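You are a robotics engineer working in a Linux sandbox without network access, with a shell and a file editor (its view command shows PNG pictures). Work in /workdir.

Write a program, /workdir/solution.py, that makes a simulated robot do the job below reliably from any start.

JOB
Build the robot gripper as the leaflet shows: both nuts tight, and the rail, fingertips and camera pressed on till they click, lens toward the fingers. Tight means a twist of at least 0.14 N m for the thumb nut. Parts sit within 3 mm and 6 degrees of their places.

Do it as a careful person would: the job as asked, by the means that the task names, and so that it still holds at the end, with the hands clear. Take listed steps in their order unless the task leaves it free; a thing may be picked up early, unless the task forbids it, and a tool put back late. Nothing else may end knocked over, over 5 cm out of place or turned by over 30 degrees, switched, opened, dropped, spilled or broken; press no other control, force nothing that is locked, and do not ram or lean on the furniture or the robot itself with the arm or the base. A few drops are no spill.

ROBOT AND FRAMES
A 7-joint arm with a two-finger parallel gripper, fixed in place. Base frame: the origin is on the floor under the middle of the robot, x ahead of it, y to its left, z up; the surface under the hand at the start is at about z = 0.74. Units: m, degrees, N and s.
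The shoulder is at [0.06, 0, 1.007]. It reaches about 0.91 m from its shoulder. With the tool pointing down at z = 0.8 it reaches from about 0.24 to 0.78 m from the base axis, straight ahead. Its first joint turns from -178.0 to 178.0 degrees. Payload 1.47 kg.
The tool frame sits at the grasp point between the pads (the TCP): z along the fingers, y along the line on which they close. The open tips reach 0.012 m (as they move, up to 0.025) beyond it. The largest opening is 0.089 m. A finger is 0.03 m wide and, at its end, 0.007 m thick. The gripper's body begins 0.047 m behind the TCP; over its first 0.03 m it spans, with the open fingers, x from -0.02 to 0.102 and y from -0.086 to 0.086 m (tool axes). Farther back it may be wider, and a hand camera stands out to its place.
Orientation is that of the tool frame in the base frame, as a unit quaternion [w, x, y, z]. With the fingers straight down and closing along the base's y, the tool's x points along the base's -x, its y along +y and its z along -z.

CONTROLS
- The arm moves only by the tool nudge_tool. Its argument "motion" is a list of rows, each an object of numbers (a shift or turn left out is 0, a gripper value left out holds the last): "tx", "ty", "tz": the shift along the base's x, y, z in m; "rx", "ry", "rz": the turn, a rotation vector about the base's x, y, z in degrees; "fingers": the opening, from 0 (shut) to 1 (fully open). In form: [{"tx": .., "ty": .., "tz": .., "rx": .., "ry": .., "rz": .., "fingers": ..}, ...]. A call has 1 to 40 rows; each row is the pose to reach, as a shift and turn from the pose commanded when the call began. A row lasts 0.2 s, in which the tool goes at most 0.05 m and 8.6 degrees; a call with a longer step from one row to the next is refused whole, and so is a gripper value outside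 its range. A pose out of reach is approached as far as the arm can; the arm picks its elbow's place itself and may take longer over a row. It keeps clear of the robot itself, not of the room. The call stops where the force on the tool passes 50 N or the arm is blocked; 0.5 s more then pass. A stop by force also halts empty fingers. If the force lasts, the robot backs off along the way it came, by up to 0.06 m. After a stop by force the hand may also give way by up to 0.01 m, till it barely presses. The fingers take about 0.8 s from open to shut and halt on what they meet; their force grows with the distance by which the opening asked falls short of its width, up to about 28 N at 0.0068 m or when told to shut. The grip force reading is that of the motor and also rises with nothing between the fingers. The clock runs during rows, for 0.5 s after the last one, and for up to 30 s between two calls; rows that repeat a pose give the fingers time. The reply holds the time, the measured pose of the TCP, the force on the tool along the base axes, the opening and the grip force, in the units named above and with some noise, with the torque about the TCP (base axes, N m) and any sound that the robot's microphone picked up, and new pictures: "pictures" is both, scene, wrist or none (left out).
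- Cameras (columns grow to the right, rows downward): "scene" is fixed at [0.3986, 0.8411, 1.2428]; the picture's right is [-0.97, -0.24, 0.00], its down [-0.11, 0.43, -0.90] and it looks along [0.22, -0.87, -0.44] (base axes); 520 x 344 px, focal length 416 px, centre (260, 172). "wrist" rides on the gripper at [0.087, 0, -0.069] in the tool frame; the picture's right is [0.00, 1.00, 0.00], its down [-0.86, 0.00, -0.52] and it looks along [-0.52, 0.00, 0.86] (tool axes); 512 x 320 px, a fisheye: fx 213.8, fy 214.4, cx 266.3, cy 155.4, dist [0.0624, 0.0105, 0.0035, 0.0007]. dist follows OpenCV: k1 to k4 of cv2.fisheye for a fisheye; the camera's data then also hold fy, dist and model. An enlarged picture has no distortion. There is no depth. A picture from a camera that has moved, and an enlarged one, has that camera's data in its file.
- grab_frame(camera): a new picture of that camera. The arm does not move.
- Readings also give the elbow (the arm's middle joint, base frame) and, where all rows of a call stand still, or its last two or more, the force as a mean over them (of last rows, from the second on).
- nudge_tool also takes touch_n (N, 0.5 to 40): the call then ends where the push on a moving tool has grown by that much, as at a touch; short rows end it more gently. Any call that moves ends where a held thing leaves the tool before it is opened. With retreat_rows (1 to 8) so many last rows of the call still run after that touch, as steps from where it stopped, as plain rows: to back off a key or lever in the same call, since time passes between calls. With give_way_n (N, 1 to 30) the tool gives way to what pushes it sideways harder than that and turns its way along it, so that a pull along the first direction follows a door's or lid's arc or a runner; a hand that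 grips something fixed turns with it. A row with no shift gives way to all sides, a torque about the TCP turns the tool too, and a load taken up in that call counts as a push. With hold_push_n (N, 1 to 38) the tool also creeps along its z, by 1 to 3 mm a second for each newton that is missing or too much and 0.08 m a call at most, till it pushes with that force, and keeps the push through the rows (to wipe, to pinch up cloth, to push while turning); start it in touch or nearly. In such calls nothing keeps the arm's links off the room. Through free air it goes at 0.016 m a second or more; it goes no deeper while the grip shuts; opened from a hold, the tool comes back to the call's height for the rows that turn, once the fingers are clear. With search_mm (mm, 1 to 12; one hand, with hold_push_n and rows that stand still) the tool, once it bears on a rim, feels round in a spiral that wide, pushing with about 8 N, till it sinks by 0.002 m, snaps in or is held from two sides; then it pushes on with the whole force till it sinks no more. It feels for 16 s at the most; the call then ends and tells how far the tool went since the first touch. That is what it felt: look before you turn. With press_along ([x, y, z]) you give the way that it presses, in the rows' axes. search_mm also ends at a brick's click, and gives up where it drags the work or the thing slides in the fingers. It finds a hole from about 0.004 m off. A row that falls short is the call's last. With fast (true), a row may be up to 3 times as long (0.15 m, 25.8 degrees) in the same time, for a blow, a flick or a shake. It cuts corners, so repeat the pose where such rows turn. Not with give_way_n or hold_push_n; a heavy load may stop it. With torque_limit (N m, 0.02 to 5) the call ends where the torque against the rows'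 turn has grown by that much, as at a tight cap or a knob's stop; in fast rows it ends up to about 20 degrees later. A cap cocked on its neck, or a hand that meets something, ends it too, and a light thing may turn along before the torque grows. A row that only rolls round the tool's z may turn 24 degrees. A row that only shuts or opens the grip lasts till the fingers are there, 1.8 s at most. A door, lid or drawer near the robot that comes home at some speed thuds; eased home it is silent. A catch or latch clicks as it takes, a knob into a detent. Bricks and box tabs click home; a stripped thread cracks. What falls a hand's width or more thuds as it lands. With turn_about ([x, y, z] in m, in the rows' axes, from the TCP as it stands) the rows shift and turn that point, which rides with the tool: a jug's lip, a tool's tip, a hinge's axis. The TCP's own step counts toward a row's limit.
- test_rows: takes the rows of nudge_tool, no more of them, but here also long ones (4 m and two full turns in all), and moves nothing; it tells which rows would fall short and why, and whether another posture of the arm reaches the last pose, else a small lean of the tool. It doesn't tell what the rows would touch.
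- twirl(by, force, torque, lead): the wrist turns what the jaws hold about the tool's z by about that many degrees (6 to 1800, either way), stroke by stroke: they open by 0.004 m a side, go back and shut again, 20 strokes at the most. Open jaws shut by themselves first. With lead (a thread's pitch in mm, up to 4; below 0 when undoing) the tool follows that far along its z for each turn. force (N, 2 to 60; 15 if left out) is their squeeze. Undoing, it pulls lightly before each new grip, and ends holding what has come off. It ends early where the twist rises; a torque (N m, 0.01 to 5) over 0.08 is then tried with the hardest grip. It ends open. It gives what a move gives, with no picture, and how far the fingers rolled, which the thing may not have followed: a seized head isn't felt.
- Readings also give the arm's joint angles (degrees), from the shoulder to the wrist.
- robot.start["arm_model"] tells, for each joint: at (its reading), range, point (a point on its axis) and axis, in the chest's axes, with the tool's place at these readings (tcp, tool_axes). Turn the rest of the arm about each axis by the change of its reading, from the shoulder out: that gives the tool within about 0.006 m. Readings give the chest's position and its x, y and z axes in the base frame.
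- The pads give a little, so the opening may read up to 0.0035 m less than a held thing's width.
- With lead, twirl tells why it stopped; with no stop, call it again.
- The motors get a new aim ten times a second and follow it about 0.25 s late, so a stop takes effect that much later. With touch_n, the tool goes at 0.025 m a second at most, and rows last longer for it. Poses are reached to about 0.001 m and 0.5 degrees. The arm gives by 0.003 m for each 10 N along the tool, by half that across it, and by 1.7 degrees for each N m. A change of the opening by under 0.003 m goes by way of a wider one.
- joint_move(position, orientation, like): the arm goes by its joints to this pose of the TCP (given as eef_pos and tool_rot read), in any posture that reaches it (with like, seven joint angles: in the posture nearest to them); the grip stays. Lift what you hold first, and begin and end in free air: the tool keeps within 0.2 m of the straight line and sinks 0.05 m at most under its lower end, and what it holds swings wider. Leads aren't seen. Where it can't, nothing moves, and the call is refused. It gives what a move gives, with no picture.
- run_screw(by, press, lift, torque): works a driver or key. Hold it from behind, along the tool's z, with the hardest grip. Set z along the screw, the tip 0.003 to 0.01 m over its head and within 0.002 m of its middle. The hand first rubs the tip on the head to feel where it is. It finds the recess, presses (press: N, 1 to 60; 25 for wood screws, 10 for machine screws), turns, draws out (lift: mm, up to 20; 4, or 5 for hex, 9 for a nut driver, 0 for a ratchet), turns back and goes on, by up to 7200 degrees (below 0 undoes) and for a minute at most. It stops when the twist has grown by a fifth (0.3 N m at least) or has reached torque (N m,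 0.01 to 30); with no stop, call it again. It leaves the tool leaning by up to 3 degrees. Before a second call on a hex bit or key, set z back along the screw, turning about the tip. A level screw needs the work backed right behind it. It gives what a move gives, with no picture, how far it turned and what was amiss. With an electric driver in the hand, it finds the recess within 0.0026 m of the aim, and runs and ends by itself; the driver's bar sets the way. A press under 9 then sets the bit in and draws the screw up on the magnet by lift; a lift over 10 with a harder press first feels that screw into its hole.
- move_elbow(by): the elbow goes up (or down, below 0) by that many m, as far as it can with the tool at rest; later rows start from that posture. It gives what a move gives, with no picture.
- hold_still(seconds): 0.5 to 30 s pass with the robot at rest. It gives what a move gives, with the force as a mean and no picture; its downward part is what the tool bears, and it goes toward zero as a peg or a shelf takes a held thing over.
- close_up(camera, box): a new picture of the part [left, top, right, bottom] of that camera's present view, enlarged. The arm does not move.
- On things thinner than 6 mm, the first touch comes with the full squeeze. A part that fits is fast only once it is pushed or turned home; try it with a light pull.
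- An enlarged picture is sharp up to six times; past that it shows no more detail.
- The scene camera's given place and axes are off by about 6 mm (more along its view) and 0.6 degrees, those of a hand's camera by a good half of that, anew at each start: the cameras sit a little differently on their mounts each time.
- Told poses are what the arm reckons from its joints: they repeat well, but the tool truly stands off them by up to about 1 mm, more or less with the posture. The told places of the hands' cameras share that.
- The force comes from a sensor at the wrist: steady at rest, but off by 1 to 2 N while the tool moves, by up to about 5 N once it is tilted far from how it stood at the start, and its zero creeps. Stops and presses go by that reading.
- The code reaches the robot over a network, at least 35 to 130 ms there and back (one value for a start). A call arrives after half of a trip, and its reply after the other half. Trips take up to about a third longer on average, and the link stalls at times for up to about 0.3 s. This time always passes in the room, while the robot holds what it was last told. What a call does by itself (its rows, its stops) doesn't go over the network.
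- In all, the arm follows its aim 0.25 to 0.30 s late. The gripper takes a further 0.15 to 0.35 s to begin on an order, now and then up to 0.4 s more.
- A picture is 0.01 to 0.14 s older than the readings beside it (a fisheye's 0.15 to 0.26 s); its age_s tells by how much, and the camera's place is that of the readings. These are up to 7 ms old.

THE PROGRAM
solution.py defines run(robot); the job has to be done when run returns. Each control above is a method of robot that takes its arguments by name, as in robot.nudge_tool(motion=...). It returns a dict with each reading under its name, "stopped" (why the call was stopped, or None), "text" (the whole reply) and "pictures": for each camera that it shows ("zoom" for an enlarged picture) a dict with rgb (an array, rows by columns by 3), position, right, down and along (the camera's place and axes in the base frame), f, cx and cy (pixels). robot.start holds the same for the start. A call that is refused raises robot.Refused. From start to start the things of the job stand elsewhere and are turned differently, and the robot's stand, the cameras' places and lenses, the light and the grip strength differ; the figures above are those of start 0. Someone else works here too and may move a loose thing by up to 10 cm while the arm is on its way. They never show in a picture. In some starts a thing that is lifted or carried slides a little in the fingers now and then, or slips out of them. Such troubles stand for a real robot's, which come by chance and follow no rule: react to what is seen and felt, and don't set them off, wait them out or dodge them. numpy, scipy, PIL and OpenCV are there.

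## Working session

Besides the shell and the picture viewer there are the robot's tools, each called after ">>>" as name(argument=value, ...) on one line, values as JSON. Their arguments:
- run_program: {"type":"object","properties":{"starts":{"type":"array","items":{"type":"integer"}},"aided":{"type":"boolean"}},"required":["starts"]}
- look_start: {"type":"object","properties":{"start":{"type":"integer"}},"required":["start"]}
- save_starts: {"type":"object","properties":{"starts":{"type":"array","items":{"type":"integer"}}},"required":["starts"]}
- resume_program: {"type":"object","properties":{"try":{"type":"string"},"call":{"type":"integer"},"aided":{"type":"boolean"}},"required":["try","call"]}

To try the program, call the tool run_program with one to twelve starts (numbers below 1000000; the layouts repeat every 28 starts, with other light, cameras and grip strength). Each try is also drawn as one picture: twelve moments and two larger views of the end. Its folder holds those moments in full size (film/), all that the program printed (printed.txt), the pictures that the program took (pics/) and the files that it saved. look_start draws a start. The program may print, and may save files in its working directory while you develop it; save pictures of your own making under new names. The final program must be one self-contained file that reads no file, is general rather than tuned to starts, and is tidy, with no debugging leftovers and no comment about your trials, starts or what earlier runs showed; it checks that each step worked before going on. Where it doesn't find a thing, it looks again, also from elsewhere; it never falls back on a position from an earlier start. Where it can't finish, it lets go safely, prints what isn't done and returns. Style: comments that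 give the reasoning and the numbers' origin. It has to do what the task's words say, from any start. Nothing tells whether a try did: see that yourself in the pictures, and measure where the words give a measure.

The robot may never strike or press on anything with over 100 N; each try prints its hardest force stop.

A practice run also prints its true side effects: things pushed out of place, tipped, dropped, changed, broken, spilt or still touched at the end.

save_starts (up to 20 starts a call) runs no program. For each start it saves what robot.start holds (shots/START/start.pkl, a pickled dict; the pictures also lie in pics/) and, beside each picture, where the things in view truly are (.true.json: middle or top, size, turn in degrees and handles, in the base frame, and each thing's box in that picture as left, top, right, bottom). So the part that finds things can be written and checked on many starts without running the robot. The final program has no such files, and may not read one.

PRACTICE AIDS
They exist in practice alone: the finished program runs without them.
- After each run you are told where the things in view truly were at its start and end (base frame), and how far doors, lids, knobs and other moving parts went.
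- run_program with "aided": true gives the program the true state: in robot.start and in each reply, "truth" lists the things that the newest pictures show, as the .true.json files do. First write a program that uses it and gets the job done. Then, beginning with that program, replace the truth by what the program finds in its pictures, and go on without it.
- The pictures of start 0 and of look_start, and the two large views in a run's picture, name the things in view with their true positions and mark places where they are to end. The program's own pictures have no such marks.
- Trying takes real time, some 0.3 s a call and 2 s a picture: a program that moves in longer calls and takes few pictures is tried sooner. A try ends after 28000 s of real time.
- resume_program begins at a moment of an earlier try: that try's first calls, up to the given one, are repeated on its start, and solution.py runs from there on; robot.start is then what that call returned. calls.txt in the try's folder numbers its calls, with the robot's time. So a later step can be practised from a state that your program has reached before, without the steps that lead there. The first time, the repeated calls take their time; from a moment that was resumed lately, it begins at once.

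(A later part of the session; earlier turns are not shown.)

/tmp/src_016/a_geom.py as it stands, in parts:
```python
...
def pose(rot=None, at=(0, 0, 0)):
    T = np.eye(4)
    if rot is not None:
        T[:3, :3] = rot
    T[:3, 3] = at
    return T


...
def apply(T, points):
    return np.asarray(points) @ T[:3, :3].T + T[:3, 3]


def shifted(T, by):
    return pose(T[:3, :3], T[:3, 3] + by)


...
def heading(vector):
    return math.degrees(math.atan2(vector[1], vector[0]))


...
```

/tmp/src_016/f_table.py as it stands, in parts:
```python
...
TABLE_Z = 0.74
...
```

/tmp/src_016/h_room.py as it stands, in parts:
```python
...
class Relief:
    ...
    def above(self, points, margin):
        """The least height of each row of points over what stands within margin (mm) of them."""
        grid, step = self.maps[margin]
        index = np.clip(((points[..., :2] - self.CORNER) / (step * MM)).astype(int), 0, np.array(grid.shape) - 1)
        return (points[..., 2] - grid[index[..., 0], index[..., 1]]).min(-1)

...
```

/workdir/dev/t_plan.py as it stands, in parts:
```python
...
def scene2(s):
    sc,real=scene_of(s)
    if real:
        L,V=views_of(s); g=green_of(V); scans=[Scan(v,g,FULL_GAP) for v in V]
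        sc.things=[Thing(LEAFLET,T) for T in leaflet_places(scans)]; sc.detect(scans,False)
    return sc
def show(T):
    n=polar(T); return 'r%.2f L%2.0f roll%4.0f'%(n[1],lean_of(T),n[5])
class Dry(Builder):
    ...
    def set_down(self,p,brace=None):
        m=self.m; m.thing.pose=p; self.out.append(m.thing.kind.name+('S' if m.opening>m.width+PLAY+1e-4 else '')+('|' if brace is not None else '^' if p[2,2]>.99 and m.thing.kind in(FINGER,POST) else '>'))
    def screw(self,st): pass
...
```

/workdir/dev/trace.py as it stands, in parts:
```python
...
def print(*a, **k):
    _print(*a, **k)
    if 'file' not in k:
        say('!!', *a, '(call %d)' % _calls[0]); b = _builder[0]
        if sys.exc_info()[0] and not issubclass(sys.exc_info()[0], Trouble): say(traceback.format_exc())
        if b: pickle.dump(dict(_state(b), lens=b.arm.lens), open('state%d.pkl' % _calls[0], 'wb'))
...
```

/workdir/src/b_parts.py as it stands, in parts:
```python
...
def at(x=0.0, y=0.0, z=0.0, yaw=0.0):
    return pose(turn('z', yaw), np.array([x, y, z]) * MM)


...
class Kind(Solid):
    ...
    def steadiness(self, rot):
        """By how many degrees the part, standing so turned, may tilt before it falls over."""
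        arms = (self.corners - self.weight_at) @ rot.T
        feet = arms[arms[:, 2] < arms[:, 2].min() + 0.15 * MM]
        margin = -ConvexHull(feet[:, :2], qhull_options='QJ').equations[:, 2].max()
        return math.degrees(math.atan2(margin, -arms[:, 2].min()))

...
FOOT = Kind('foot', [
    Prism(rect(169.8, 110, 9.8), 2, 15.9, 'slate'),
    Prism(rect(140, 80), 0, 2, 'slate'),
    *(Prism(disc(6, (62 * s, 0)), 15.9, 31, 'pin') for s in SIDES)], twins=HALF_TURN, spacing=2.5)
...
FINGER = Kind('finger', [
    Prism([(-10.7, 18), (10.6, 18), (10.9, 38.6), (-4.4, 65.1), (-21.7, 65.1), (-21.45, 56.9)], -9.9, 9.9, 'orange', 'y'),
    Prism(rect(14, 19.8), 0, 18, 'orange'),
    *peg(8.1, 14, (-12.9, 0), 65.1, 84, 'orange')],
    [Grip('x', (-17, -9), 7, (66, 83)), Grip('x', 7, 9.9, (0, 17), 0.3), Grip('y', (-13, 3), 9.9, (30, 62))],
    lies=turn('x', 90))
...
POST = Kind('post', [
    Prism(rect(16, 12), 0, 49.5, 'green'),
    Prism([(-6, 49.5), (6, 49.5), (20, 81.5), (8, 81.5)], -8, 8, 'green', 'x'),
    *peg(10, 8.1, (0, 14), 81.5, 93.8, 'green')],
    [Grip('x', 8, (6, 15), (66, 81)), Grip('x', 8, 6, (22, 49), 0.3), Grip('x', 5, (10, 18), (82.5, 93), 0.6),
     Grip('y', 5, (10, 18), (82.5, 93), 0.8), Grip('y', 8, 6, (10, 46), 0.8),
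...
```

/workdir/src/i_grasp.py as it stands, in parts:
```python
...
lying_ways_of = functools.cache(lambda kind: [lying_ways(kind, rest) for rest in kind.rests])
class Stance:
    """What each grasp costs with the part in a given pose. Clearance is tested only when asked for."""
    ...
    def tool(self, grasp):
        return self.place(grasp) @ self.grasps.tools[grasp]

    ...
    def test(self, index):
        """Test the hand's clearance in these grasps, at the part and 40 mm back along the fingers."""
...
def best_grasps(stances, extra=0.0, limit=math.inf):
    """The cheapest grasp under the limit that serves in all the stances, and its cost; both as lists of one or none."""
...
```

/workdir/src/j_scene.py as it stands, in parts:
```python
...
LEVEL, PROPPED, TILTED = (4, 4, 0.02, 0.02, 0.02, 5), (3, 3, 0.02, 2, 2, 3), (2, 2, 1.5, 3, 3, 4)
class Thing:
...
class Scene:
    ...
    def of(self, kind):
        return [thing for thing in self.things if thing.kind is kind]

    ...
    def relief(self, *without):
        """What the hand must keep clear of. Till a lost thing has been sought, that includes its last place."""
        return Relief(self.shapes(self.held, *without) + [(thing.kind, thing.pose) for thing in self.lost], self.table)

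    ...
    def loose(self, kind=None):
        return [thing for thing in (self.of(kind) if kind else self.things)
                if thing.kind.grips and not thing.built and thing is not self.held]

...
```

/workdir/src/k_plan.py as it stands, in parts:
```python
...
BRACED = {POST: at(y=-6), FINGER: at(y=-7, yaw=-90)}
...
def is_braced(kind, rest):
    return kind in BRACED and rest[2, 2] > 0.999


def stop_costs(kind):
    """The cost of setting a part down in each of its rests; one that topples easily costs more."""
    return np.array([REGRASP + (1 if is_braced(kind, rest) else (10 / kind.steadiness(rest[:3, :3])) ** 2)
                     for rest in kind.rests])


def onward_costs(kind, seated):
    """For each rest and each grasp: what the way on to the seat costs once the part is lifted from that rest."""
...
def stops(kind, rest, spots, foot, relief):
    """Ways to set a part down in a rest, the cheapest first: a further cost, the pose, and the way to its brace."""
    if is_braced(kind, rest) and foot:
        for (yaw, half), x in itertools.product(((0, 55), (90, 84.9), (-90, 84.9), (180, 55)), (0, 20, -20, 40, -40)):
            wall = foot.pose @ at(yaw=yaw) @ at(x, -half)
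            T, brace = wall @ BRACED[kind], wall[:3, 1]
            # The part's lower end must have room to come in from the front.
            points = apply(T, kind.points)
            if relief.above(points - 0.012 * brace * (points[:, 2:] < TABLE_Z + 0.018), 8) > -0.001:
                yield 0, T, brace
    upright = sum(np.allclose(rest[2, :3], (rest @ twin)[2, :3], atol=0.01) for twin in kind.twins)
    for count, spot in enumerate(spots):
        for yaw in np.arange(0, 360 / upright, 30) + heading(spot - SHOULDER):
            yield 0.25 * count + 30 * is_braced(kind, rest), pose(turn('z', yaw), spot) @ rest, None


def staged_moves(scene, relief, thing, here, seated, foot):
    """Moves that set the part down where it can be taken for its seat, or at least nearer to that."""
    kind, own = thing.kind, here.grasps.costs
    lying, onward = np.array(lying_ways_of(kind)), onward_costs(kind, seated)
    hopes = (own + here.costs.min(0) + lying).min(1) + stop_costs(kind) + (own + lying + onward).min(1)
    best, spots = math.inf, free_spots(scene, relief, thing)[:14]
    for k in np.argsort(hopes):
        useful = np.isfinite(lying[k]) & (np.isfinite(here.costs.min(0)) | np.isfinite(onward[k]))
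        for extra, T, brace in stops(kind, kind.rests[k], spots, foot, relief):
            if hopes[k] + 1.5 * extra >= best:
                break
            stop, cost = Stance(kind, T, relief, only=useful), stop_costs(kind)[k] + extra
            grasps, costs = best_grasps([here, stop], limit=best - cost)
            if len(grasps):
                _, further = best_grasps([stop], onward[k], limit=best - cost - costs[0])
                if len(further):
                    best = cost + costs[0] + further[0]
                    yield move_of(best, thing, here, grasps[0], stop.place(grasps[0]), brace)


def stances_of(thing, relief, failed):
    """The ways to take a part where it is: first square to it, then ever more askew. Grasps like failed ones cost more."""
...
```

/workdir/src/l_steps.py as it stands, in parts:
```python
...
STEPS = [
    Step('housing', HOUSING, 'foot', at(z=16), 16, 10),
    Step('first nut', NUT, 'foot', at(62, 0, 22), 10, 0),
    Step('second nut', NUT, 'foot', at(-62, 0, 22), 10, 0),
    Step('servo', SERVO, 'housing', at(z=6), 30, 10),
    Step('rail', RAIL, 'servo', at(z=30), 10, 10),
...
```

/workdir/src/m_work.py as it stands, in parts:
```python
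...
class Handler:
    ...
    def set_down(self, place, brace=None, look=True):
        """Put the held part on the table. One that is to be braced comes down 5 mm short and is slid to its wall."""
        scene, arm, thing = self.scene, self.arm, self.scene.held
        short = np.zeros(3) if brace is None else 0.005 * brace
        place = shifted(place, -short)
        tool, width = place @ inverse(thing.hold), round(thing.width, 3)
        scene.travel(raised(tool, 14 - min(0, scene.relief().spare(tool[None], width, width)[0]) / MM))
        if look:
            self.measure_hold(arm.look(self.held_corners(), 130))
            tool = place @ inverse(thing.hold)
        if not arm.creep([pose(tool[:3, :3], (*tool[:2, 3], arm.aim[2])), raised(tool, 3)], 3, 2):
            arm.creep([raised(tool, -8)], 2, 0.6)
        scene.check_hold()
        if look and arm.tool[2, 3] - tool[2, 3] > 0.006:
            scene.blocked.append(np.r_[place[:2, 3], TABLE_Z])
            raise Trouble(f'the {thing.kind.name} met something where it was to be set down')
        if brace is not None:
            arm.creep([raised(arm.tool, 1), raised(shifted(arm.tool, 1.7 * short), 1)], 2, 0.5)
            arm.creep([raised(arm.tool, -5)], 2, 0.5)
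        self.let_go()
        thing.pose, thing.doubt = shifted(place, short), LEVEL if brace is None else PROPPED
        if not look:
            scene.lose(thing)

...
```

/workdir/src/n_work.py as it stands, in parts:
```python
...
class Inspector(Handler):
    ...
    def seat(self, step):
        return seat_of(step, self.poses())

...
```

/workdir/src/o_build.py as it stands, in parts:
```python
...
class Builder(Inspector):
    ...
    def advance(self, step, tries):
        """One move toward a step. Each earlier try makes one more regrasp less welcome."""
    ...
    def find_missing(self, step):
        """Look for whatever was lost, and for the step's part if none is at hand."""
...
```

```bash
cd /workdir/dev && (V=1 timeout 500 python t_plan.py 5 11 2>&1 | grep -v "housing\|nut\|servo\|rail\|crank\|slider\|link " | cut -c1-200 | head -60) & (cd /workdir/dev && V=1 timeout 500 python t_plan.py 24 18 2>&1 | grep -v "housing\|nut\|servo\|rail\|crank\|slider\|link " | cut -c1-200 | head -60); wait
```

```text
   finger cost 18.2 w8 pick r0.38 L 0 roll  21 tcp [-13.    17.97  86.5 ] stop r0.41 L 0 roll -34 [0. 1. 0.]
   finger cost 18.2 w8 pick r0.41 L 0 roll -34 tcp [-13.    17.97  86.5 ] stop r0.41 L 0 roll -34 [0. 1. 0.]
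   finger cost 18.2 w8 pick r0.41 L 0 roll -34 tcp [-13.    17.97  86.5 ] stop r0.41 L 0 roll -34 [0. 1. 0.]
   finger cost 18.2 w8 pick r0.41 L 0 roll -34 tcp [-13.    17.97  86.5 ] stop r0.41 L 0 roll -34 [0. 1. 0.]
   finger cost 18.2 w8 pick r0.41 L 0 roll -34 tcp [-13.    17.97  86.5 ] stop r0.41 L 0 roll -34 [0. 1. 0.]
   finger cost 18.2 w8 pick r0.41 L 0 roll -34 tcp [-13.    17.97  86.5 ] stop r0.41 L 0 roll -34 [0. 1. 0.]
   finger cost 18.2 w8 pick r0.41 L 0 roll -34 tcp [-13.    17.97  86.5 ] stop r0.41 L 0 roll -34 [0. 1. 0.]
   finger cost 18.2 w8 pick r0.41 L 0 roll -34 tcp [-13.    17.97  86.5 ] stop r0.41 L 0 roll -34 [0. 1. 0.]
   finger cost 10.4 w8 pick r0.74 L50 roll   1 tcp [-13.    21.94  91.31] 
   finger cost 11.3 w8 pick r0.68 L40 roll 110 tcp [-13.    22.06  93.01] 
   fingertip cost 0.2 w24 pick r0.62 L 0 roll -13 tcp [-0.    0.   36.62] 
   fingertip cost 0.2 w18 pick r0.58 L 0 roll   3 tcp [-0.  -0.  40.7] 
   post cost 22.1 w16 pick r0.77 L50 roll  24 tcp [ -0.   -17.21  49.94] stop r0.53 L30 roll   0 [ 0.   -0.99  0.17]
   post cost 14.6 w16 pick r0.56 L 0 roll   0 tcp [-0.   -9.12 76.96] stop r0.56 L 0 roll   0 [ 0.   -0.99  0.17]
   post cost 14.6 w16 pick r0.56 L 0 roll   0 tcp [-0.   -9.12 76.96] stop r0.56 L 0 roll   0 [ 0.   -0.99  0.17]
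   post cost 14.6 w16 pick r0.56 L 0 roll   0 tcp [-0.   -9.12 76.96] stop r0.56 L 0 roll   0 [ 0.   -0.99  0.17]
   post cost 14.6 w16 pick r0.56 L 0 roll   0 tcp [-0.   -9.12 76.96] stop r0.56 L 0 roll   0 [ 0.   -0.99  0.17]
   post cost 14.6 w16 pick r0.56 L 0 roll   0 tcp [-0.   -9.12 76.96] stop r0.56 L 0 roll   0 [ 0.   -0.99  0.17]
   post cost 14.6 w16 pick r0.56 L 0 roll   0 tcp [-0.   -9.12 76.96] stop r0.56 L 0 roll   0 [ 0.   -0.99  0.17]
   post cost 14.6 w16 pick r0.56 L 0 roll   0 tcp [-0.   -9.12 76.96] stop r0.56 L 0 roll   0 [ 0.   -0.99  0.17]
   finger cost 10.3 w8 pick r0.47 L55 roll   9 tcp [-13.    19.8   92.32] 
   finger cost 18.5 w8 pick r0.60 L 0 roll -24 tcp [-13.    17.97  86.5 ] stop r0.51 L 0 roll  64 [0. 1. 0.]
   finger cost 18.6 w8 pick r0.51 L 0 roll  64 tcp [-13.    17.97  86.5 ] stop r0.51 L 0 roll  64 [0. 1. 0.]
   finger cost 18.6 w8 pick r0.51 L 0 roll  64 tcp [-13.    17.97  86.5 ] stop r0.51 L 0 roll  64 [0. 1. 0.]
   finger cost 18.6 w8 pick r0.51 L 0 roll  64 tcp [-13.    17.97  86.5 ] stop r0.51 L 0 roll  64 [0. 1. 0.]
   finger cost 18.6 w8 pick r0.51 L 0 roll  64 tcp [-13.    17.97  86.5 ] stop r0.51 L 0 roll  64 [0. 1. 0.]
   finger cost 18.6 w8 pick r0.51 L 0 roll  64 tcp [-13.    17.97  86.5 ] stop r0.51 L 0 roll  64 [0. 1. 0.]
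   finger cost 18.6 w8 pick r0.51 L 0 roll  64 tcp [-13.    17.97  86.5 ] stop r0.51 L 0 roll  64 [0. 1. 0.]
   finger cost 18.6 w8 pick r0.51 L 0 roll  64 tcp [-13.    17.97  86.5 ] stop r0.51 L 0 roll  64 [0. 1. 0.]
5 26s H N N S R C S S L L F35 finger> finger> finger> finger> finger> finger> finger> finger> FAIL
   post cost 22.1 w16 pick r0.73 L50 roll  24 tcp [ -0.   -17.21  49.94] stop r0.54 L30 roll -30 [ 0.   -0.99  0.17]
   finger cost 10.7 w8 pick r0.52 L45 roll  70 tcp [-13.    20.46  94.96] 
   finger cost 15.5 w8 pick r0.69 L 0 roll  77 tcp [-13.    17.97  86.5 ] stop r0.42 L 0 roll -26 [0. 1. 0.]
   finger cost 9.6 w8 pick r0.42 L40 roll -26 tcp [-13.    22.06  93.01] 
   fingertip cost 0.2 w24 pick r0.64 L 0 roll  58 tcp [-0.    0.   36.62] 
   fingertip cost 0.3 w24 pick r0.42 L 0 roll -61 tcp [-0.    0.   36.62] 
   post cost 14.7 w16 pick r0.56 L 0 roll -29 tcp [-0.   -9.12 76.96] stop r0.56 L 0 roll -29 [ 0.   -0.99  0.17]
   post cost 14.7 w16 pick r0.56 L 0 roll -29 tcp [-0.   -9.12 76.96] stop r0.56 L 0 roll -29 [ 0.   -0.99  0.17]
   post cost 14.7 w16 pick r0.56 L 0 roll -29 tcp [-0.   -9.12 76.96] stop r0.56 L 0 roll -29 [ 0.   -0.99  0.17]
   post cost 14.7 w16 pick r0.56 L 0 roll -29 tcp [-0.   -9.12 76.96] stop r0.56 L 0 roll -29 [ 0.   -0.99  0.17]
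   post cost 14.7 w16 pick r0.56 L 0 roll -29 tcp [-0.   -9.12 76.96] stop r0.56 L 0 roll -29 [ 0.   -0.99  0.17]
   post cost 14.7 w16 pick r0.56 L 0 roll -29 tcp [-0.   -9.12 76.96] stop r0.56 L 0 roll -29 [ 0.   -0.99  0.17]
   post cost 14.7 w16 pick r0.56 L 0 roll -29 tcp [-0.   -9.12 76.96] stop r0.56 L 0 roll -29 [ 0.   -0.99  0.17]
   post cost 14.7 w16 pick r0.56 L 0 roll -29 tcp [-0.   -9.12 76.96] stop r0.56 L 0 roll -29 [ 0.   -0.99  0.17]
```

```bash
cd /workdir/dev && cat src_h 2>/dev/null; cat ../src/h_room.py; cat > t_brace.py <<'EOF'
from t_plan import *
import t_plan
s=int(sys.argv[1]); name=sys.argv[2]; n=int(sys.argv[3])
sc=scene2(s); b=Dry(sc); b.find_missing(None)
for st in STEPS:
    if not [t for t in sc.loose() if t.kind is st.kind]:
        th=Thing(st.kind,b.seat(st)); sc.things.append(th); th.built=True; b.built[st.name]=th; continue
    if st.name==name:
        for k in range(n): b.advance(st,k)
        break
    for tries in range(8):
        b.advance(st,tries)
        if st.name in b.built: break
print(b.out)
thing=sc.loose(st.kind)[0]; kind=thing.kind; relief=sc.relief(thing); foot=sc.of(FOOT)[0]
print('foot',foot.middle,heading(foot.pose[:3,1]),'thing',thing.middle)
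there=Stance(kind,b.seat(st),relief,st.lean); there.test(np.flatnonzero(np.isfinite(there.costs.min(0))))
here=next(stances_of(thing,relief,[]))
seated=there.costs.min(0); onward=onward_costs(kind,seated); lying=np.array(lying_ways_of(kind)); own=here.grasps.costs
print('seat min',(own+seated).min(),'stop costs',stop_costs(kind))
print('hopes',(own + here.costs.min(0) + lying).min(1) + stop_costs(kind) + (own + lying + onward).min(1))
for k,rest in enumerate(kind.rests):
    if not is_braced(kind,rest): continue
    for (yaw, half), x in itertools.product(((0, 55), (90, 84.9), (-90, 84.9), (180, 55)), (0, 20, -20, 40, -40)):
        wall = foot.pose @ at(yaw=yaw) @ at(x, -half)
        T, brace = wall @ BRACED[kind], wall[:3, 1]
        points = apply(T, kind.points)
        room=relief.above(points - 0.012 * brace * (points[:, 2:] < TABLE_Z + 0.018), 8)
        stop=Stance(kind,T,relief); g,c=best_grasps([here,stop]); g2,c2=best_grasps([stop],onward[k])
        print(yaw,x,'room %.1f'%(room*1e3),c,[show(stop.tool(i)) for i in g],[show(here.tool(i)) for i in g],c2,[show(stop.tool(i)) for i in g2])
EOF
(python t_brace.py 11 post 1 > /tmp/b1.txt 2>&1 & python t_brace.py 5 'second finger' 1 > /tmp/b2.txt 2>&1; wait; cat /tmp/b1.txt /tmp/b2.txt)
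```

```text
# ---------------------------------------------------------------------------
# Keeping clear of things
# ---------------------------------------------------------------------------

def box_points(boxes, spacing):
    """Points on the faces of boxes (mm), at most so far apart."""
    points = []
    for box in boxes:
        axes = [np.linspace(a, b, 1 + math.ceil((b - a) / spacing)) for a, b in box]
        grid = np.stack(np.meshgrid(*axes, indexing='ij'), -1).reshape(-1, 3)
        points.append(grid[(grid[..., None] == np.array(box)).any((1, 2))])
    return np.vstack(points) * MM


def swept_boxes(shut, wide):
    """The hand's boxes, grown to all that they pass through between two openings."""
    return [[[(min(a[0], b[0]), max(a[1], b[1])) for a, b in zip(*pair)] for pair in zip(*group)]
            for group in zip(hand_boxes(shut), hand_boxes(wide))]


@functools.cache
def hand_points(shut, wide):
    fingers, rest = swept_boxes(shut, wide)
    return box_points(fingers, 4), box_points(rest, 15)


def forearm_points(tools):
    """Points along the wrist and the forearm, which are about 0.055 m thick around them.

    The wrist's bend may also hang straight below the hand's axis.
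    """
    axis, wrist = tools[:, :3, 2], wrist_of(tools)
    back = tools[:, :3, 3] - HAND_LENGTH * axis
    hanging = back - WRIST_OFFSET * unit(UP - axis[:, 2:] * axis) * (axis[:, 2:] > -0.9)
    home = unit(SHOULDER - wrist)
    # The elbow stands above the line to the shoulder, by the triangle of forearm and upper arm.
    span = np.minimum(np.linalg.norm(SHOULDER - wrist, axis=1, keepdims=True), ARM_SPAN)
    cosine = np.clip((FOREARM ** 2 + span ** 2 - (ARM_SPAN - FOREARM) ** 2) / (2 * FOREARM * span), -1, 1)
    way = home * cosine + unit(UP - home[:, 2:] * home) * np.sqrt(1 - cosine ** 2)
    return np.stack([back, hanging, wrist, wrist + 0.07 * way, wrist + 0.14 * way, wrist + 0.21 * way], 1)


class Relief:
    """The height of whatever stands at each point of the table, on a grid of 1 mm.

    What is above the relief can also leave straight upward, so one test serves a pose and the way to it.
    """
    CORNER, SHAPE = np.array([-0.2, -1.1]), (1400, 2200)

    def __init__(self, things, table):
        top = np.full(self.SHAPE, TABLE_Z, np.float32)
        for solid, T in things:
            for prism in solid.prisms:
                if prism.colour:
                    self.paint(top, prism, T)
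        self.maps = {1: (cv2.dilate(top, np.ones((3, 3))), 1)}
        coarse = cv2.dilate(top, np.ones((5, 5)))[2::4, 2::4].copy()
        cells = self.CORNER + (np.moveaxis(np.indices(coarse.shape), 0, -1) + 0.5) * 4 * MM
        coarse[table.inside(cells, walls_only=True) < 0] = 2.0
        for margin in (8, 20, 56):
            brush = cv2.getStructuringElement(cv2.MORPH_ELLIPSE, (margin // 2 + 1,) * 2)
            self.maps[margin] = (cv2.dilate(coarse, brush), 4)

    def paint(self, top, prism, T):
        corners = apply(T, prism.corners())
        low = np.clip(((corners.min(0)[:2] - self.CORNER) / MM).astype(int), 0, self.SHAPE)
        high = np.clip(((corners.max(0)[:2] - self.CORNER) / MM).astype(int) + 1, 0, self.SHAPE)
        x, y = (self.CORNER[k] + (np.arange(low[k], high[k]) + 0.5) * MM for k in (0, 1))
        ceiling, floor = np.full((len(x), len(y)), np.inf), np.full((len(x), len(y)), -np.inf)
        faces = np.vstack([np.c_[prism.normals, 0 * prism.offsets], UP, -UP]) @ prism.frame @ T[:3, :3].T
        for (a, b, c), d in zip(faces, (faces @ corners.T).max(1)):
            height = (d - a * x[:, None] - b * y) / (c if abs(c) > 1e-5 else 1e-5)
            if c > -1e-5:
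                ceiling = np.minimum(ceiling, height)
            else:
                floor = np.maximum(floor, height)
        window = top[low[0]:high[0], low[1]:high[1]]
        window[...] = np.where(ceiling > floor, np.maximum(window, ceiling), window)

    def above(self, points, margin):
        """The least height of each row of points over what stands within margin (mm) of them."""
        grid, step = self.maps[margin]
        index = np.clip(((points[..., :2] - self.CORNER) / (step * MM)).astype(int), 0, np.array(grid.shape) - 1)
        return (points[..., 2] - grid[index[..., 0], index[..., 1]]).min(-1)

    def over(self, tools, points, margin):
        """The same for points that ride on the tool."""
        return self.above(points @ tools[:, :3, :3].transpose(0, 2, 1) + tools[:, None, :3, 3], margin)

    def spare(self, tools, shut, wide):
        """How much lower the hand could be: the fingers to the millimetre, the rest with 5 mm in hand."""
        fingers, rest = hand_points(shut, wide)
        return np.minimum.reduce([self.over(tools, fingers, 1), self.over(tools, rest, 8) - 0.005,
                                  self.above(forearm_points(tools), 56) - 0.06])

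    def route(self, start, goal, gap, load):
        """A way from polar numbers to a pose, as low as is safe, since a part that slips should not fall far.

        load holds points of what is carried, in the tool frame. Returns None if there is no such way.
        """
        end = polar(goal)
        count = 3 + int(np.abs((end - start) / (1.5, 0.015, 0.03, 4, 4, 6)).max())
        share = np.linspace(0, 1, count)[:, None]
        fingers, rest = hand_points(*[round(gap, 2)] * 2)
        points, ways = np.vstack([fingers[::3], rest, load]), []
        for dip in (0, 0.06, 0.13, 0.22):
            numbers = start + (end - start) * share
            numbers[:, 1] -= np.sin(math.pi * share[:, 0]) ** 0.7 * np.clip(numbers[:, 1] - 0.32, 0, dip)
            tools = np.array([from_polar(row) for row in numbers])
            need = 0.015 - np.minimum(self.over(tools, points, 20), self.above(forearm_points(tools), 56) - 0.055)
            steps = [np.linalg.norm(B[:3, 3] - A[:3, 3]) + 0.002 * angle_between(A, B) for A, B in zip(tools, tools[1:])]
            marks = np.r_[0, np.cumsum(steps)]
            # Ramps of one in one, and a level stretch of 20 mm beyond each high place.
            ramps = np.maximum(0, np.abs(marks - marks[:, None]) - 0.02)
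            tools[:, 2, 3] = (np.maximum(0, need) + tools[:, 2, 3] - ramps).max(1)
            short = max(0, 0.002 - spare_reach(tools).min())
            ways.append((tools[:, 2, 3].mean() + 0.2 * dip + 20 * short, short, tools))
        _, short, tools = min(ways, key=lambda way: way[0])
        return [*tools, goal] if short < 0.008 else None
['H', 'N', 'nut>', 'N', 'S', 'R', 'C', 'S', 'S', 'L', 'post>', 'link>', 'L', 'F45', 'finger>', 'F50', 'F', 'F', 'post>']
foot [0.53 0.   0.76] 69.3737287916205 thing [ 0.46 -0.36  0.75]
seat min 0.4453198318395555 stop costs [4.   3.07 3.1  3.04 3.04]
hopes [11.25 14.02   inf   inf   inf]
0 0 room -15.9 [8.04] ['r0.45 L50 roll  79'] ['r0.54 L30 roll -30'] [0.96] ['r0.46 L 0 roll  75']
0 20 room -15.9 [8.04] ['r0.47 L50 roll  79'] ['r0.54 L30 roll -30'] [0.96] ['r0.47 L 0 roll  76']
0 -20 room -15.9 [8.03] ['r0.43 L50 roll  78'] ['r0.54 L30 roll -30'] [0.95] ['r0.44 L 0 roll  75']
0 40 room -15.9 [8.05] ['r0.49 L50 roll  80'] ['r0.54 L30 roll -30'] [2.62] ['r0.49 L 5 roll  76']
0 -40 room -15.9 [8.03] ['r0.41 L50 roll  77'] ['r0.54 L30 roll -30'] [2.6] ['r0.42 L 5 roll  74']
90 0 room -102.2 [] [] [] [] []
90 20 room -102.4 [] [] [] [27.67] ['r0.56 L50 roll  57']
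90 -20 room -102.2 [] [] [] [27.98] ['r0.53 L50 roll -93']
90 40 room -48.7 [] [] [] [2.2] ['r0.56 L 5 roll  67']
90 -40 room -67.5 [] [] [] [2.55] ['r0.53 L10 roll  77']
-90 0 room -107.9 [] [] [] [] []
-90 20 room -102.1 [] [] [] [28.47] ['r0.38 L50 roll-118']
-90 -20 room -100.6 [] [] [] [27.73] ['r0.42 L50 roll  69']
-90 40 room -48.8 [] [] [] [2.72] ['r0.38 L 5 roll-108']
-90 -40 room -48.7 [] [] [] [3.3] ['r0.42 L10 roll-120']
180 0 room -21.0 [8.97] ['r0.50 L50 roll-119'] ['r0.54 L30 roll -30'] [1.61] ['r0.49 L 0 roll-116']
180 20 room -21.0 [9.01] ['r0.49 L50 roll-120'] ['r0.54 L30 roll -30'] [1.64] ['r0.47 L 0 roll-117']
180 -20 room -21.0 [8.94] ['r0.52 L50 roll-118'] ['r0.54 L30 roll -30'] [1.59] ['r0.51 L 0 roll-115']
180 40 room -15.9 [8.81] ['r0.47 L50 roll-122'] ['r0.54 L30 roll -30'] [2.01] ['r0.46 L 5 roll  61']
180 -40 room -15.9 [8.68] ['r0.54 L50 roll-117'] ['r0.54 L30 roll -30'] [2.03] ['r0.53 L 5 roll  65']
['H', 'N', 'N', 'S', 'R', 'C', 'S', 'S', 'L', 'L', 'F35', 'finger>']
foot [0.4  0.08 0.76] 42.86395938654011 thing [0.6  0.02 0.75]
seat min 0.3841943814410517 stop costs [3.04 3.21 3.06 3.04 4.  ]
hopes [17.36   inf   inf   inf 13.98]
0 0 room -15.9 [] [] [] [0.41] ['r0.30 L 0 roll  34']
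0 20 room -15.9 [] [] [] [0.67] ['r0.30 L 0 roll  38']
0 -20 room -15.9 [] [] [] [0.53] ['r0.29 L 0 roll  31']
0 40 room -15.9 [] [] [] [3.6] ['r0.32 L10 roll-139']
0 -40 room -15.9 [] [] [] [0.67] ['r0.28 L 0 roll  27']
90 0 room -112.9 [] [] [] [] []
90 20 room -110.4 [11.07] ['r0.43 L40 roll  35'] ['r0.51 L50 roll  64'] [6.68] ['r0.42 L15 roll-144']
90 -20 room -112.9 [] [] [] [5.48] ['r0.36 L15 roll-137']
90 40 room -49.5 [10.46] ['r0.44 L35 roll  34'] ['r0.51 L55 roll  64'] [2.63] ['r0.43 L 0 roll-145']
90 -40 room -67.5 [] [] [] [2.37] ['r0.36 L 5 roll-137']
-90 0 room -89.7 [] [] [] [] []
-90 20 room -71.8 [] [] [] [5.94] ['r0.28 L15 roll  18']
-90 -20 room -71.8 [] [] [] [3.4] ['r0.35 L10 roll  14']
-90 40 room -66.7 [] [] [] [0.77] ['r0.28 L 0 roll  18']
-90 -40 room -49.5 [] [] [] [0.51] ['r0.36 L 0 roll  14']
180 0 room -21.7 [11.2] ['r0.38 L35 roll 113'] ['r0.51 L55 roll  64'] [0.63] ['r0.39 L 0 roll -65']
180 20 room -21.7 [11.13] ['r0.38 L35 roll 110'] ['r0.51 L55 roll  64'] [0.65] ['r0.38 L 0 roll -67']
180 -20 room -21.0 [11.26] ['r0.39 L40 roll 115'] ['r0.51 L50 roll  64'] [0.95] ['r0.40 L 5 roll -62']
180 40 room -15.9 [11.07] ['r0.37 L35 roll 107'] ['r0.51 L55 roll  64'] [0.67] ['r0.38 L 0 roll -70']
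180 -40 room -15.9 [11.33] ['r0.40 L40 roll 118'] ['r0.51 L50 roll  64'] [1.66] ['r0.42 L10 roll  29']
```

```bash
cd /workdir && cat src/j_scene.py src/n_work.py; cd dev; python - <<'EOF'
from t_plan import *
for k in (POST,FINGER): print(k.name,[round(k.steadiness(r[:3,:3]),2) for r in k.rests],k.weight_at*1e3)
EOF
```

```text
# ---------------------------------------------------------------------------
# What is where on the table
# ---------------------------------------------------------------------------

KIT = {FOOT: 1, RACK: 1, RAIL: 1, HOUSING: 1, FINGER: 2, LINK: 2, CRANK: 1, POST: 1, SERVO: 1, SLIDER: 2,
       CAMERA: 1, FINGERTIP: 2, NUT: 2}
# Large things are sought first, so that small ones of a like colour aren't sought within them.
# Kinds of one tier compete for what they both resemble.
TIERS = ((FOOT, RACK), (RAIL, HOUSING, FINGER, LINK, CRANK, POST, SERVO), (SLIDER, CAMERA, FINGERTIP, NUT))
# True parts score about 0.75 to 0.95, and things that only resemble them about 0.5.
SURE = 0.62
# From close by, 0.75 to 1 of a part's edges are borne out, and about 0.3 where it is not.
SEEN = 0.58
# How far a loose part may be off its known pose (mm, degrees): flat on a surface, propped upright, or tilted.
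LEVEL, PROPPED, TILTED = (4, 4, 0.02, 0.02, 0.02, 5), (3, 3, 0.02, 2, 2, 3), (2, 2, 1.5, 3, 3, 4)


class Thing:
    def __init__(self, kind, T, doubt=LEVEL):
        self.kind, self.pose, self.doubt = kind, T, doubt
        # A part that was lost and found again may lie any way round.
        self.built = self.strayed = False
        # While it is held: its pose in the tool frame and the fingers' gap.
        self.hold = self.width = None

    @property
    def middle(self):
        return apply(self.pose, self.kind.centre)

    @property
    def corners(self):
        return apply(self.pose, self.kind.corners)


class Scene:
    """The things on the table, and the looking that keeps their places true."""

    def __init__(self, arm, pictures):
        self.arm, self.table = arm, Table(pictures)
        self.things, self.held, self.green, self.calibrated = [], None, None, False
        # Things that are missing, in their last known poses.
        self.lost = []
        # Places that seemed bare but would not take a part, and for each kind the grasps that have failed.
        self.blocked, self.failed = [], collections.defaultdict(list)
        self.cells = np.array(list(itertools.product(np.arange(0, 1.05, 0.02), np.arange(-1, 1, 0.02), [TABLE_Z])))

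    def of(self, kind):
        return [thing for thing in self.things if thing.kind is kind]

    def shapes(self, *without):
        if self.held:
            self.held.pose = self.arm.tool @ self.held.hold
        return [(thing.kind, thing.pose) for thing in self.things if thing not in without]

    def relief(self, *without):
        """What the hand must keep clear of. Till a lost thing has been sought, that includes its last place."""
        return Relief(self.shapes(self.held, *without) + [(thing.kind, thing.pose) for thing in self.lost], self.table)

    def missing(self):
        return [kind for kind, count in KIT.items() if len(self.of(kind)) < count]

    def loose(self, kind=None):
        return [thing for thing in (self.of(kind) if kind else self.things)
                if thing.kind.grips and not thing.built and thing is not self.held]

    def around(self, *things):
        """All that may hide these things from the hand camera."""
        return [(hand_shadow(self.arm.gap), self.arm.tool), *self.shapes(*things)]

    def poised(self, point, gap, yaws):
        """The easiest pose of the hand, at one of these yaws, that has its fingertips at a point; or None."""
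        outward = heading(point - SHOULDER)
        tools = np.array([pose(turn('z', outward) @ turn('y', -lean) @ turn('z', yaw - outward) @ DOWN, point)
                          for lean in (0, 12, 24) for yaw in yaws]) @ at(z=-tip_reach(gap) / MM)
        costs = strain(tools) + np.where(self.relief().spare(tools, gap, gap) > 0.004, 0, np.inf)
        return tools[costs.argmin()] if costs.min() < np.inf else None

    def travel(self, goal, gap=None):
        """Go to a pose in free air, round and over the things. The gap is set on the way."""
        arm, held = self.arm, self.held
        load = apply(held.hold, held.kind.points[::4]) if held else np.zeros((0, 3))
        for _ in range(2):
            arm.raise_elbow()
            path = self.relief().route(arm.numbers(), goal, max(arm.gap, gap or 0), load)
            if path is None:
                raise Trouble('there is no free way for the hand')
            arrived = arm.follow(path, gap, 0.8 if held else 1.0)
            self.check_hold()
            if not arrived:
                raise Trouble(f'the arm was {arm.reply["stopped"]}')
            if math.dist(arm.tool[:3, 3], goal[:3, 3]) < 0.004 and angle_between(arm.tool, goal) < 2:
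                return
        raise Trouble('the arm fell short of its goal')

    def check_hold(self):
        """Make sure that a held part is still there. The pads give by up to 3.5 mm."""
        arm, held = self.arm, self.held
        if held and (arm.gap < held.width - 0.0045 or 'left the tool' in str(arm.reply['stopped'])):
            held.pose = arm.tool @ held.hold
            self.lose(held)
            raise Surprise(f'the {held.kind.name} left the fingers')

    def locate(self, thing):
        """Measure a loose thing's pose from where the hand hovers. If it isn't there, it counts as lost."""
        kind = thing.kind
        view = self.arm.look(thing.corners, 130)
        longest = np.argmax((kind.high - kind.low) * np.linalg.norm(thing.pose[:2, :3], axis=0))
        frame = pose(turn('z', heading(thing.pose[:3, longest])), thing.middle)
        doubt = (*thing.doubt[:5], 0.02 if kind is NUT and abs(thing.pose[2, 2]) > 0.99 else thing.doubt[5])
        starts = [thing.pose, *(kind.flipped(thing.pose) if thing.strayed else ())]
        fits = [wide_fit([view], [(kind, T)], frame, doubt, self.around(thing)) for T in starts]
        # A part that is the other way round has to explain clearly more edges.
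        best = np.argmax([result.evidence + 4 * (k == 0) for k, result in enumerate(fits)])
        if fits[best].share < SEEN:
            self.lose(thing)
            raise Surprise(f'the {kind.name} is not where it was')
        thing.pose = fits[best].motion @ starts[best]

    def lose(self, thing):
        self.things.remove(thing)
        self.lost.append(thing)
        if thing is self.held:
            self.held = None

    def scan(self, view):
        return Scan(view, self.green, self.arm.gap)

    def floor(self, point):
        """The height at which a loose part would lie here: on the table, the foot or the rack."""
        for thing in self.of(FOOT) + self.of(RACK):
            plate = thing.kind.prisms[0]
            if plate.contains(apply(inverse(thing.pose), [[*point[:2], thing.pose[2, 3] + 5 * MM]]))[0]:
                return thing.pose[2, 3] + plate.high
        return TABLE_Z if self.table.inside(point) > 0.025 else None

    def candidates(self, scans, kind, any_way):
        """Things of this kind that the scans may show, each with its merit."""
        rests = kind.rests if any_way and kind not in (FOOT, RACK) else [kind.usual]
        if kind is POST and self.of(RACK):
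            # The post stands nowhere but in its slot, where the rack hides its lower end.
            slots = [self.of(RACK)[0].pose @ end @ POST_IN_RACK @ way for end in FOOT.twins for way in FOOT.twins]
            poses = [settled([s.view for s in scans], POST, T, self.shapes(), 5, (6, 4, 3, 2, 1.5))[0] for T in slots]
            found = [(merit(scans, POST, T, self.shapes()), Thing(POST, T, PROPPED)) for T in poses]
            if max(score for score, _ in found) > SURE:
                return found
            return [(score, Thing(POST, T)) for score, T in sightings(scans, POST, rests, self.shapes(), self.floor)
                    if T[2, 2] < 0.9 or T[2, 3] < TABLE_Z + 0.008]
        return [(score, Thing(kind, T)) for score, T in sightings(scans, kind, rests, self.shapes(), self.floor)]

    def detect(self, scans, any_way):
        """Add those of the missing things that the scans show: laid out as usual, or lying in any way."""
        for tier in TIERS:
            found = [f for kind in tier if kind in self.missing() for f in self.candidates(scans, kind, any_way)]
            for score, new in sorted(found, key=lambda f: -f[0]):
                free = all(np.linalg.norm(new.middle - thing.middle) > 0.014 for thing in self.things)
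                if score > SURE and free and new.kind in self.missing():
                    new.strayed = any_way
                    self.things.append(new)

    def overview(self, interest):
        """Take a picture from high up, from where it shows most of the cells of interest; they count less after it."""
        arm, here = self.arm, self.arm.numbers()
        middle = np.array([arm.lens['cx'], 105])
        best = []
        # Leaning by 18 degrees, the upper part of the camera's picture looks straight down from 0.3 m.
        stands = ((0.3, 18), (0.42, 18), (0.55, 18), (0.67, 20), (0.7, 28))
        for bearing, (radius, lean) in itertools.product(range(-84, 85, 6), stands):
            tool = from_polar((bearing, radius, 0.978, lean, 0, 0))
            if self.table.inside(apply(tool, [[0, 0, 0], [0.108, 0, -0.06]]), walls_only=True).min() > 0.11:
                pixels = fisheye_pixels(arm.lens, apply(inverse(tool @ arm.mount), self.cells))
                shown = np.clip((92 - np.abs(pixels - middle + (0, 8)).max(1)) / 20, 0, 1)
                way = abs(bearing - here[0]) / 60 + abs(radius - here[1])
                best.append((interest @ shown / (1 + 0.35 * way), tool, shown))
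        _, tool, shown = max(best, key=lambda b: b[0])
        interest *= 1 - 0.9 * shown
        self.travel(tool, None if self.held else FULL_GAP)
        if not self.calibrated:
            x = arm.lens['cx']
            mount, share = mount_from_fingers([arm.zoom([x + a, 165, x + a + 120, 285]) for a in (-140, 20)], arm.gap)
            if share > 0.8:
                arm.mount, self.calibrated = mount, True
        return arm.zoom([*(middle - 105), *(middle + 105)])

    def open_cells(self):
        """The cells where a part could lie within the arm's reach."""
        radius = np.linalg.norm((self.cells - SHOULDER)[:, :2], axis=1)
        free = (self.table.inside(self.cells) > 0.03) & (radius > 0.22) & (radius < 0.9)
        for leaflet in self.of(LEAFLET):
            x, y, _ = apply(inverse(leaflet.pose), self.cells).T
            free &= (np.abs(x) > 0.21) | (y < 0)
        return free

    def survey(self):
        """Find all the things, looking on from other places while any is missing."""
        # Parts are seldom laid out at the very edge, so that is looked at last.
        interest = np.clip(self.table.inside(self.cells) / 0.15, 0.2, 1) ** 2
        views = []
        for _ in range(24):
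            wanted = interest * self.open_cells()
            views.append(self.overview(wanted))
            interest = np.where(self.open_cells(), wanted, interest)
            if wanted.sum() < 0.3 * self.open_cells().sum() and self.calibrated:
                self.green = green_of(views)
                for view in views:
                    view.place(self.arm.mount)
                scans = [self.scan(view) for view in views]
                self.table.widen(table_points(scans))
                self.things = [Thing(LEAFLET, T) for T in leaflet_places(scans)]
                self.detect(scans, any_way=False)
                if len(views) > 14:
                    self.detect(scans, any_way=True)
                if not self.missing() and (self.of(LEAFLET) or len(views) > 14):
                    return

    def search(self):
        """Look for the missing things, first where they were last and then ever further away."""
        hints = np.array([thing.middle for thing in self.lost] or [self.arm.tool[:3, 3]])
        distance = np.linalg.norm(self.cells[:, None, :2] - hints[:, :2], axis=2).min(1)
        interest = self.open_cells() * (np.exp(-(distance / 0.09) ** 2) + 0.03 / (1 + (distance / 0.2) ** 2))
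        scans = []
        while self.missing() and len(scans) < 12:
            scans.append(self.scan(self.overview(interest)))
            self.review(scans[-1])
            self.detect(scans[-3:], any_way=True)
        self.lost = [thing for thing in self.lost if thing.kind in self.missing()]

    def review(self, scan):
        """Strike out loose things where the scan shows bare table in their place."""
        for thing in self.loose():
            _, bare, whole = scan.fill(thing.kind, thing.pose)[0]
            if bare > 0.3 * whole and scan.shows(thing.kind, thing.pose) > 0.7:
                self.lose(thing)


# ---------------------------------------------------------------------------
# The work: where its parts are, and whether they are all still home
# ---------------------------------------------------------------------------

# The stacks that bear on a catch, from the top down: one at each end of the rail, and the camera.
STACKS = [[f'{which} {name}' for name in ('fingertip', 'finger', 'slider')] for which in ('first', 'second')] + [['camera']]


class Inspector(Handler):
    """Keeps track of what is built."""

    def __init__(self, robot):
        super().__init__(robot)
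        # The parts in their seats by their steps' names, and the catches that would not be heard to take again.
        self.built, self.given_up = {}, 0

    def poses(self):
        """Where each step's part is or will be."""
        poses = {name: thing.pose for name, thing in self.built.items()}
        for step in STEPS:
            poses.setdefault(step.name, seat_of(step, poses))
        return poses

    def seat(self, step):
        return seat_of(step, self.poses())

    def sits(self, thing, step):
        """Whether a part is in a step's seat, or a nut on its stud. A link needs its slider within 1.2 mm."""
        seat = self.seat(step)
        off = thing.middle - apply(seat, thing.kind.centre)
        return (math.hypot(*off[:2]) < (0.0012 if thing.kind is SLIDER else 0.002)
                and abs(off[2]) < (0.011 if thing.kind is NUT else 0.002)
                and min(angle_between(thing.pose @ twin, seat) for twin in thing.kind.twins) < 9)

    def add(self, thing, step):
        thing.pose, thing.built = self.seat(step), True
        self.built[step.name] = thing

    def remove(self, name):
        thing = self.built.pop(name)
        thing.built, thing.doubt = False, TILTED
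        return thing

    def measure_part(self, view, name):
        """Find a seated part within its slack, from where it was last seen or else from the middle of its seat."""
        thing = self.built[name]
        x, y, tilt, spin = SLACK[thing.kind]
        best = None
        for start in [thing.pose] + [self.seat(step) for step in STEPS if step.name == name]:
            if best is None or best.share < 0.8:
                result = fit([view], [(thing.kind, start)], start, (x, y, 0.02, tilt, tilt, spin), (2.5, *FINE),
                             self.scene.around(thing))
                if best is None or result.evidence > best.evidence + 2:
                    best, found = result, result.motion @ start
        if best.share > SEEN and best.borne > 15:
            thing.pose = found
        return best

    def measure_work(self, view, about, doubt=2):
        """Find the work as a whole, within doubt (mm), flat on the table. True if the picture bears it out."""
        built = list(self.built.values())
        before = [(thing.kind, thing.pose) for thing in built]
        frame = pose(self.built['foot'].pose[:3, :3], about)
        result = wide_fit([view], before, frame, (doubt, doubt, 0.01, 0.01, 0.01, 0.35 * doubt), self.scene.around(*built))
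        for thing in built:
            thing.pose = result.motion @ thing.pose
        # Parts that sit loosely may each have shifted by a millimetre, which spoils the fit of the whole.
        fits = [result] if result.share > 0.75 else [self.measure_part(view, name) for name in self.built]
        if sum(result.borne for result in fits) > SEEN * sum(result.expected for result in fits):
            return True
        for thing, (_, T) in zip(built, before):
            thing.pose = T
        return False

    def miss_work(self):
        """The work does not show where it should. A bare foot may have been moved by someone, and is sought anew."""
        if len(self.built) == 1:
            self.scene.lose(self.remove('foot'))
        raise Trouble('the work is not where it was')

    def view_seat(self, step):
        """Take a picture of a seat and of what the hand holds, and measure the work and the seat's hosts in it."""
        seat = self.seat(step)
        corners = [apply(seat, step.kind.corners), *([self.held_corners()] if self.scene.held else [])]
        view = self.arm.look(np.vstack(corners), 160)
        if self.scene.held:
            self.measure_hold(view)
        if not self.measure_work(view, seat[:3, 3]):
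            self.miss_work()
        for name in hosts_of(step.name):
            self.measure_part(view, name)
        return view

    def go_round(self, corners, first):
        """Pictures of some part of the work: from where the hand is if that is to be first, then from its four sides."""
        scene = self.scene
        if first:
            yield self.arm.look(corners, 160)
        top = np.r_[(corners.min(0) + corners.max(0))[:2] / 2, corners[:, 2].max()]
        for yaw in heading(self.built['foot'].pose[:3, 0]) + np.array([90, 0, 180, -90]):
            # The camera stands out along the tool's x, so the fingers keep 30 mm to the other side.
            for height in (60, 100, 140):
                tool = scene.poised(top + turn('z', yaw) @ (-30, 0, height) * MM, FULL_GAP, yaw + np.array([-20, 0, 20]))
                if tool is not None:
                    scene.travel(tool, FULL_GAP)
                    yield self.arm.look(corners, 160)
                    break

    def inspect(self, names, from_here=False):
        """Look at built parts till each has been seen in its seat, or bearing one that is. The others count as lost."""
        from_here = not self.mend() and from_here
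        unseen, found = set(names), False
        corners = np.vstack([self.built[name].corners for name in names])
        for view in self.go_round(corners, from_here):
            if self.measure_work(view, corners.mean(0), 2 if from_here else 5):
                found = True
                for name in [name for name in self.built if name in unseen]:
                    result = self.measure_part(view, name)
                    if result.share > SEEN and result.borne > 15:
                        unseen -= bearers_of(name)
                if not unseen:
                    return
        if not found:
            self.miss_work()
        for name in unseen - {'foot'}:
            self.scene.lose(self.remove(name))
        raise Trouble('not to be seen in place: ' + ', '.join(sorted(unseen)))

    def open_catches(self):
        sounds = self.arm.sounds
        return sum(thing.kind in CLICKING for thing in self.built.values()) - sounds.count('snap') + sounds.count('pop')

    def mend(self):
        """Press home whatever has come off its catch. True if there was any.

        A rail that was levered off takes again as soon as it lies level, so light presses come first.
        """
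        if self.open_catches() <= self.given_up:
            return False
        scene, arm, poses = self.scene, self.arm, self.poses()
        yaws = heading(poses['foot'][:3, 0]) + np.array([0, 180])
        for push, stack in itertools.product((5, 8, 12), STACKS[:2 + ('camera' in self.built)]):
            name = next((name for name in stack if name in self.built), stack[-1])
            corners = apply(poses[name], STEP_NAMED[name].kind.corners)
            top = corners[corners[:, 2] > corners[:, 2].max() - 0.003].mean(0)
            tool = scene.poised(top + 0.015 * UP, 0, yaws)
            if tool is not None and self.open_catches() > self.given_up:
                scene.travel(tool, 0)
                arm.creep([raised(tool, -45)], push, 0.7)
                arm.follow([raised(tool, 10)], pace=0.3)
        self.given_up = max(0, self.open_catches())
        return True
post [3.36, 38.88, 31.59, 49.71, 49.71] [ 0.    3.44 43.7 ]
finger [49.24, 21.64, 40.29, 49.71, 3.42] [-4.72  0.08 38.09]
```

```bash
cd /workdir && python - <<'EOF'
import re
p='src/k_plan.py'; s=open(p).read()
s=s.replace("""            # The part's lower end must have room to come in from the front.
            points = apply(T, kind.points)
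            if relief.above(points - 0.012 * brace * (points[:, 2:] < TABLE_Z + 0.018), 8) > -0.001:
                yield 0, T, brace
""","""            # The part must have room there, and to come in from the front.
            points = apply(T, kind.points)
            if min(relief.above(points - 0.004 * brace, 1), relief.above(points - 0.018 * brace, 8)) > -0.001:
                yield 0, T, brace
""")
s=s.replace("""    lying, onward = np.array(lying_ways_of(kind)), onward_costs(kind, seated)
    hopes =""","""    lying, onward = np.array(lying_ways_of(kind)), onward_costs(kind, seated)
    if thing.staged:
        # It lies well within reach already, so to lay it down the same way again must lead straight to its seat.
        onward[np.argmax([max((rest @ twin)[2, :3] @ thing.pose[2, :3] for twin in kind.twins) for rest in kind.rests])] = seated
    hopes =""")
open(p,'w').write(s)
p='src/j_scene.py'; s=open(p).read()
s=s.replace("""        # A part that was lost and found again may lie any way round.
        self.built = self.strayed = False""","""        # A stray part was lost and found again, and may lie any way round. A staged one was set down by plan.
        self.built = self.strayed = self.staged = False""")
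open(p,'w').write(s)
p='src/m_work.py'; s=open(p).read()
s=s.replace("""        thing.pose, thing.doubt = shifted(place, short), LEVEL if brace is None else PROPPED
""","""        thing.pose, thing.doubt, thing.staged = shifted(place, short), LEVEL if brace is None else PROPPED, True
""")
open(p,'w').write(s)
p='dev/t_plan.py'; s=open(p).read()
s=s.replace("m=self.m; m.thing.pose=p;","m=self.m; m.thing.pose=p; m.thing.staged=True;")
open(p,'w').write(s)
EOF
cd dev; (python t_plan.py 5 11 18 23 24 0 1 2 3 4 6 7 8 9 > /tmp/p1.txt 2>&1 & python t_plan.py 10 12 13 14 15 16 17 19 20 21 22 25 26 27 > /tmp/p2.txt 2>&1; wait; cat /tmp/p1.txt /tmp/p2.txt)
```

```text
5 28s H N N S R C S S L L F35 finger> finger| F F F P C
11 29s H N nut> N S R C S S L post> link> L F45 finger> F50 F F post| P C
18 24s H N N servo> S R C S S L L F40 F50 F F post| P
23 28s H N nut> N servo> S R C S S L L finger| F post> fingerS> F50 F F post| P
24 21s H10 N N servo> S DRAG-rail(75 r0.85 L46 roll   0) rail> R C S S10 L L finger| F F40 F F P
0 19s H N N S R crankS> C S S L L F50 F45 F F10 P C
1 22s H N nut> N S R10 C S S L L F50 finger> F50 F fingertip> F P C
2 22s H N N S R10 C S S L L10 finger| F finger> F50 F F P C
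3 23s H N N S R C S S L L finger> F35 finger> F50 F F P C
4 24s H N nut> N servo> S R C S S L L finger| F finger> F50 F F post| P C
6 25s H N nut> N servo> S DRAG-rail(99 r0.82 L30 roll   0) R10 C S S10 L L F35 finger> F50 F F post| P C
7 23s H N N S R C S S10 L link> L finger| F F50 F F P C
8 24s H N N S rail> R C S S L L finger| F finger> F50 F F P C
9 22s H nut> N nut> N S R C S S L L F45 finger> F50 F F P10 C
10 27s H N N S R10 C S S L L finger| F F50 F fingertip> F P C
12 23s H N N S R10 C S S L L finger> F35 finger> F50 F F P10 C
13 23s H N N S R C S S L L10 finger| F finger> F50 F fingertip> F P C
14 18s H10 N nut> N S10 R C S S L L F50 finger> F35 F F P
15 23s H N N servo> S R C S S L L F45 finger> F35 F F post| P
16 20s H N N S R C S S10 L L finger| F finger> F50 F F P20
17 19s H N N S R10 C S S L L finger| F finger> F50 F P C
19 16s H N N S R C S S10 L L F35 finger> F50 F F10 P
20 24s H N nut> N S DRAG-rail(159 r0.82 L30 roll  -0) R C S S L link> L finger> F35 finger> F50 F F post| P
21 21s H N N S R C S slider> S L L finger| F F50 F F P15
22 20s H10 N N S R C S S L L finger| F F50 F F P
25 21s H N N servo> S R C S S L link> L F35 finger| F F F P10
26 20s H N N S R C S slider> S L10 link> L finger| F finger> F50 F F10 post| P
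27 21s H N N S R10 C S S L L F35 finger> F50 F F P
```

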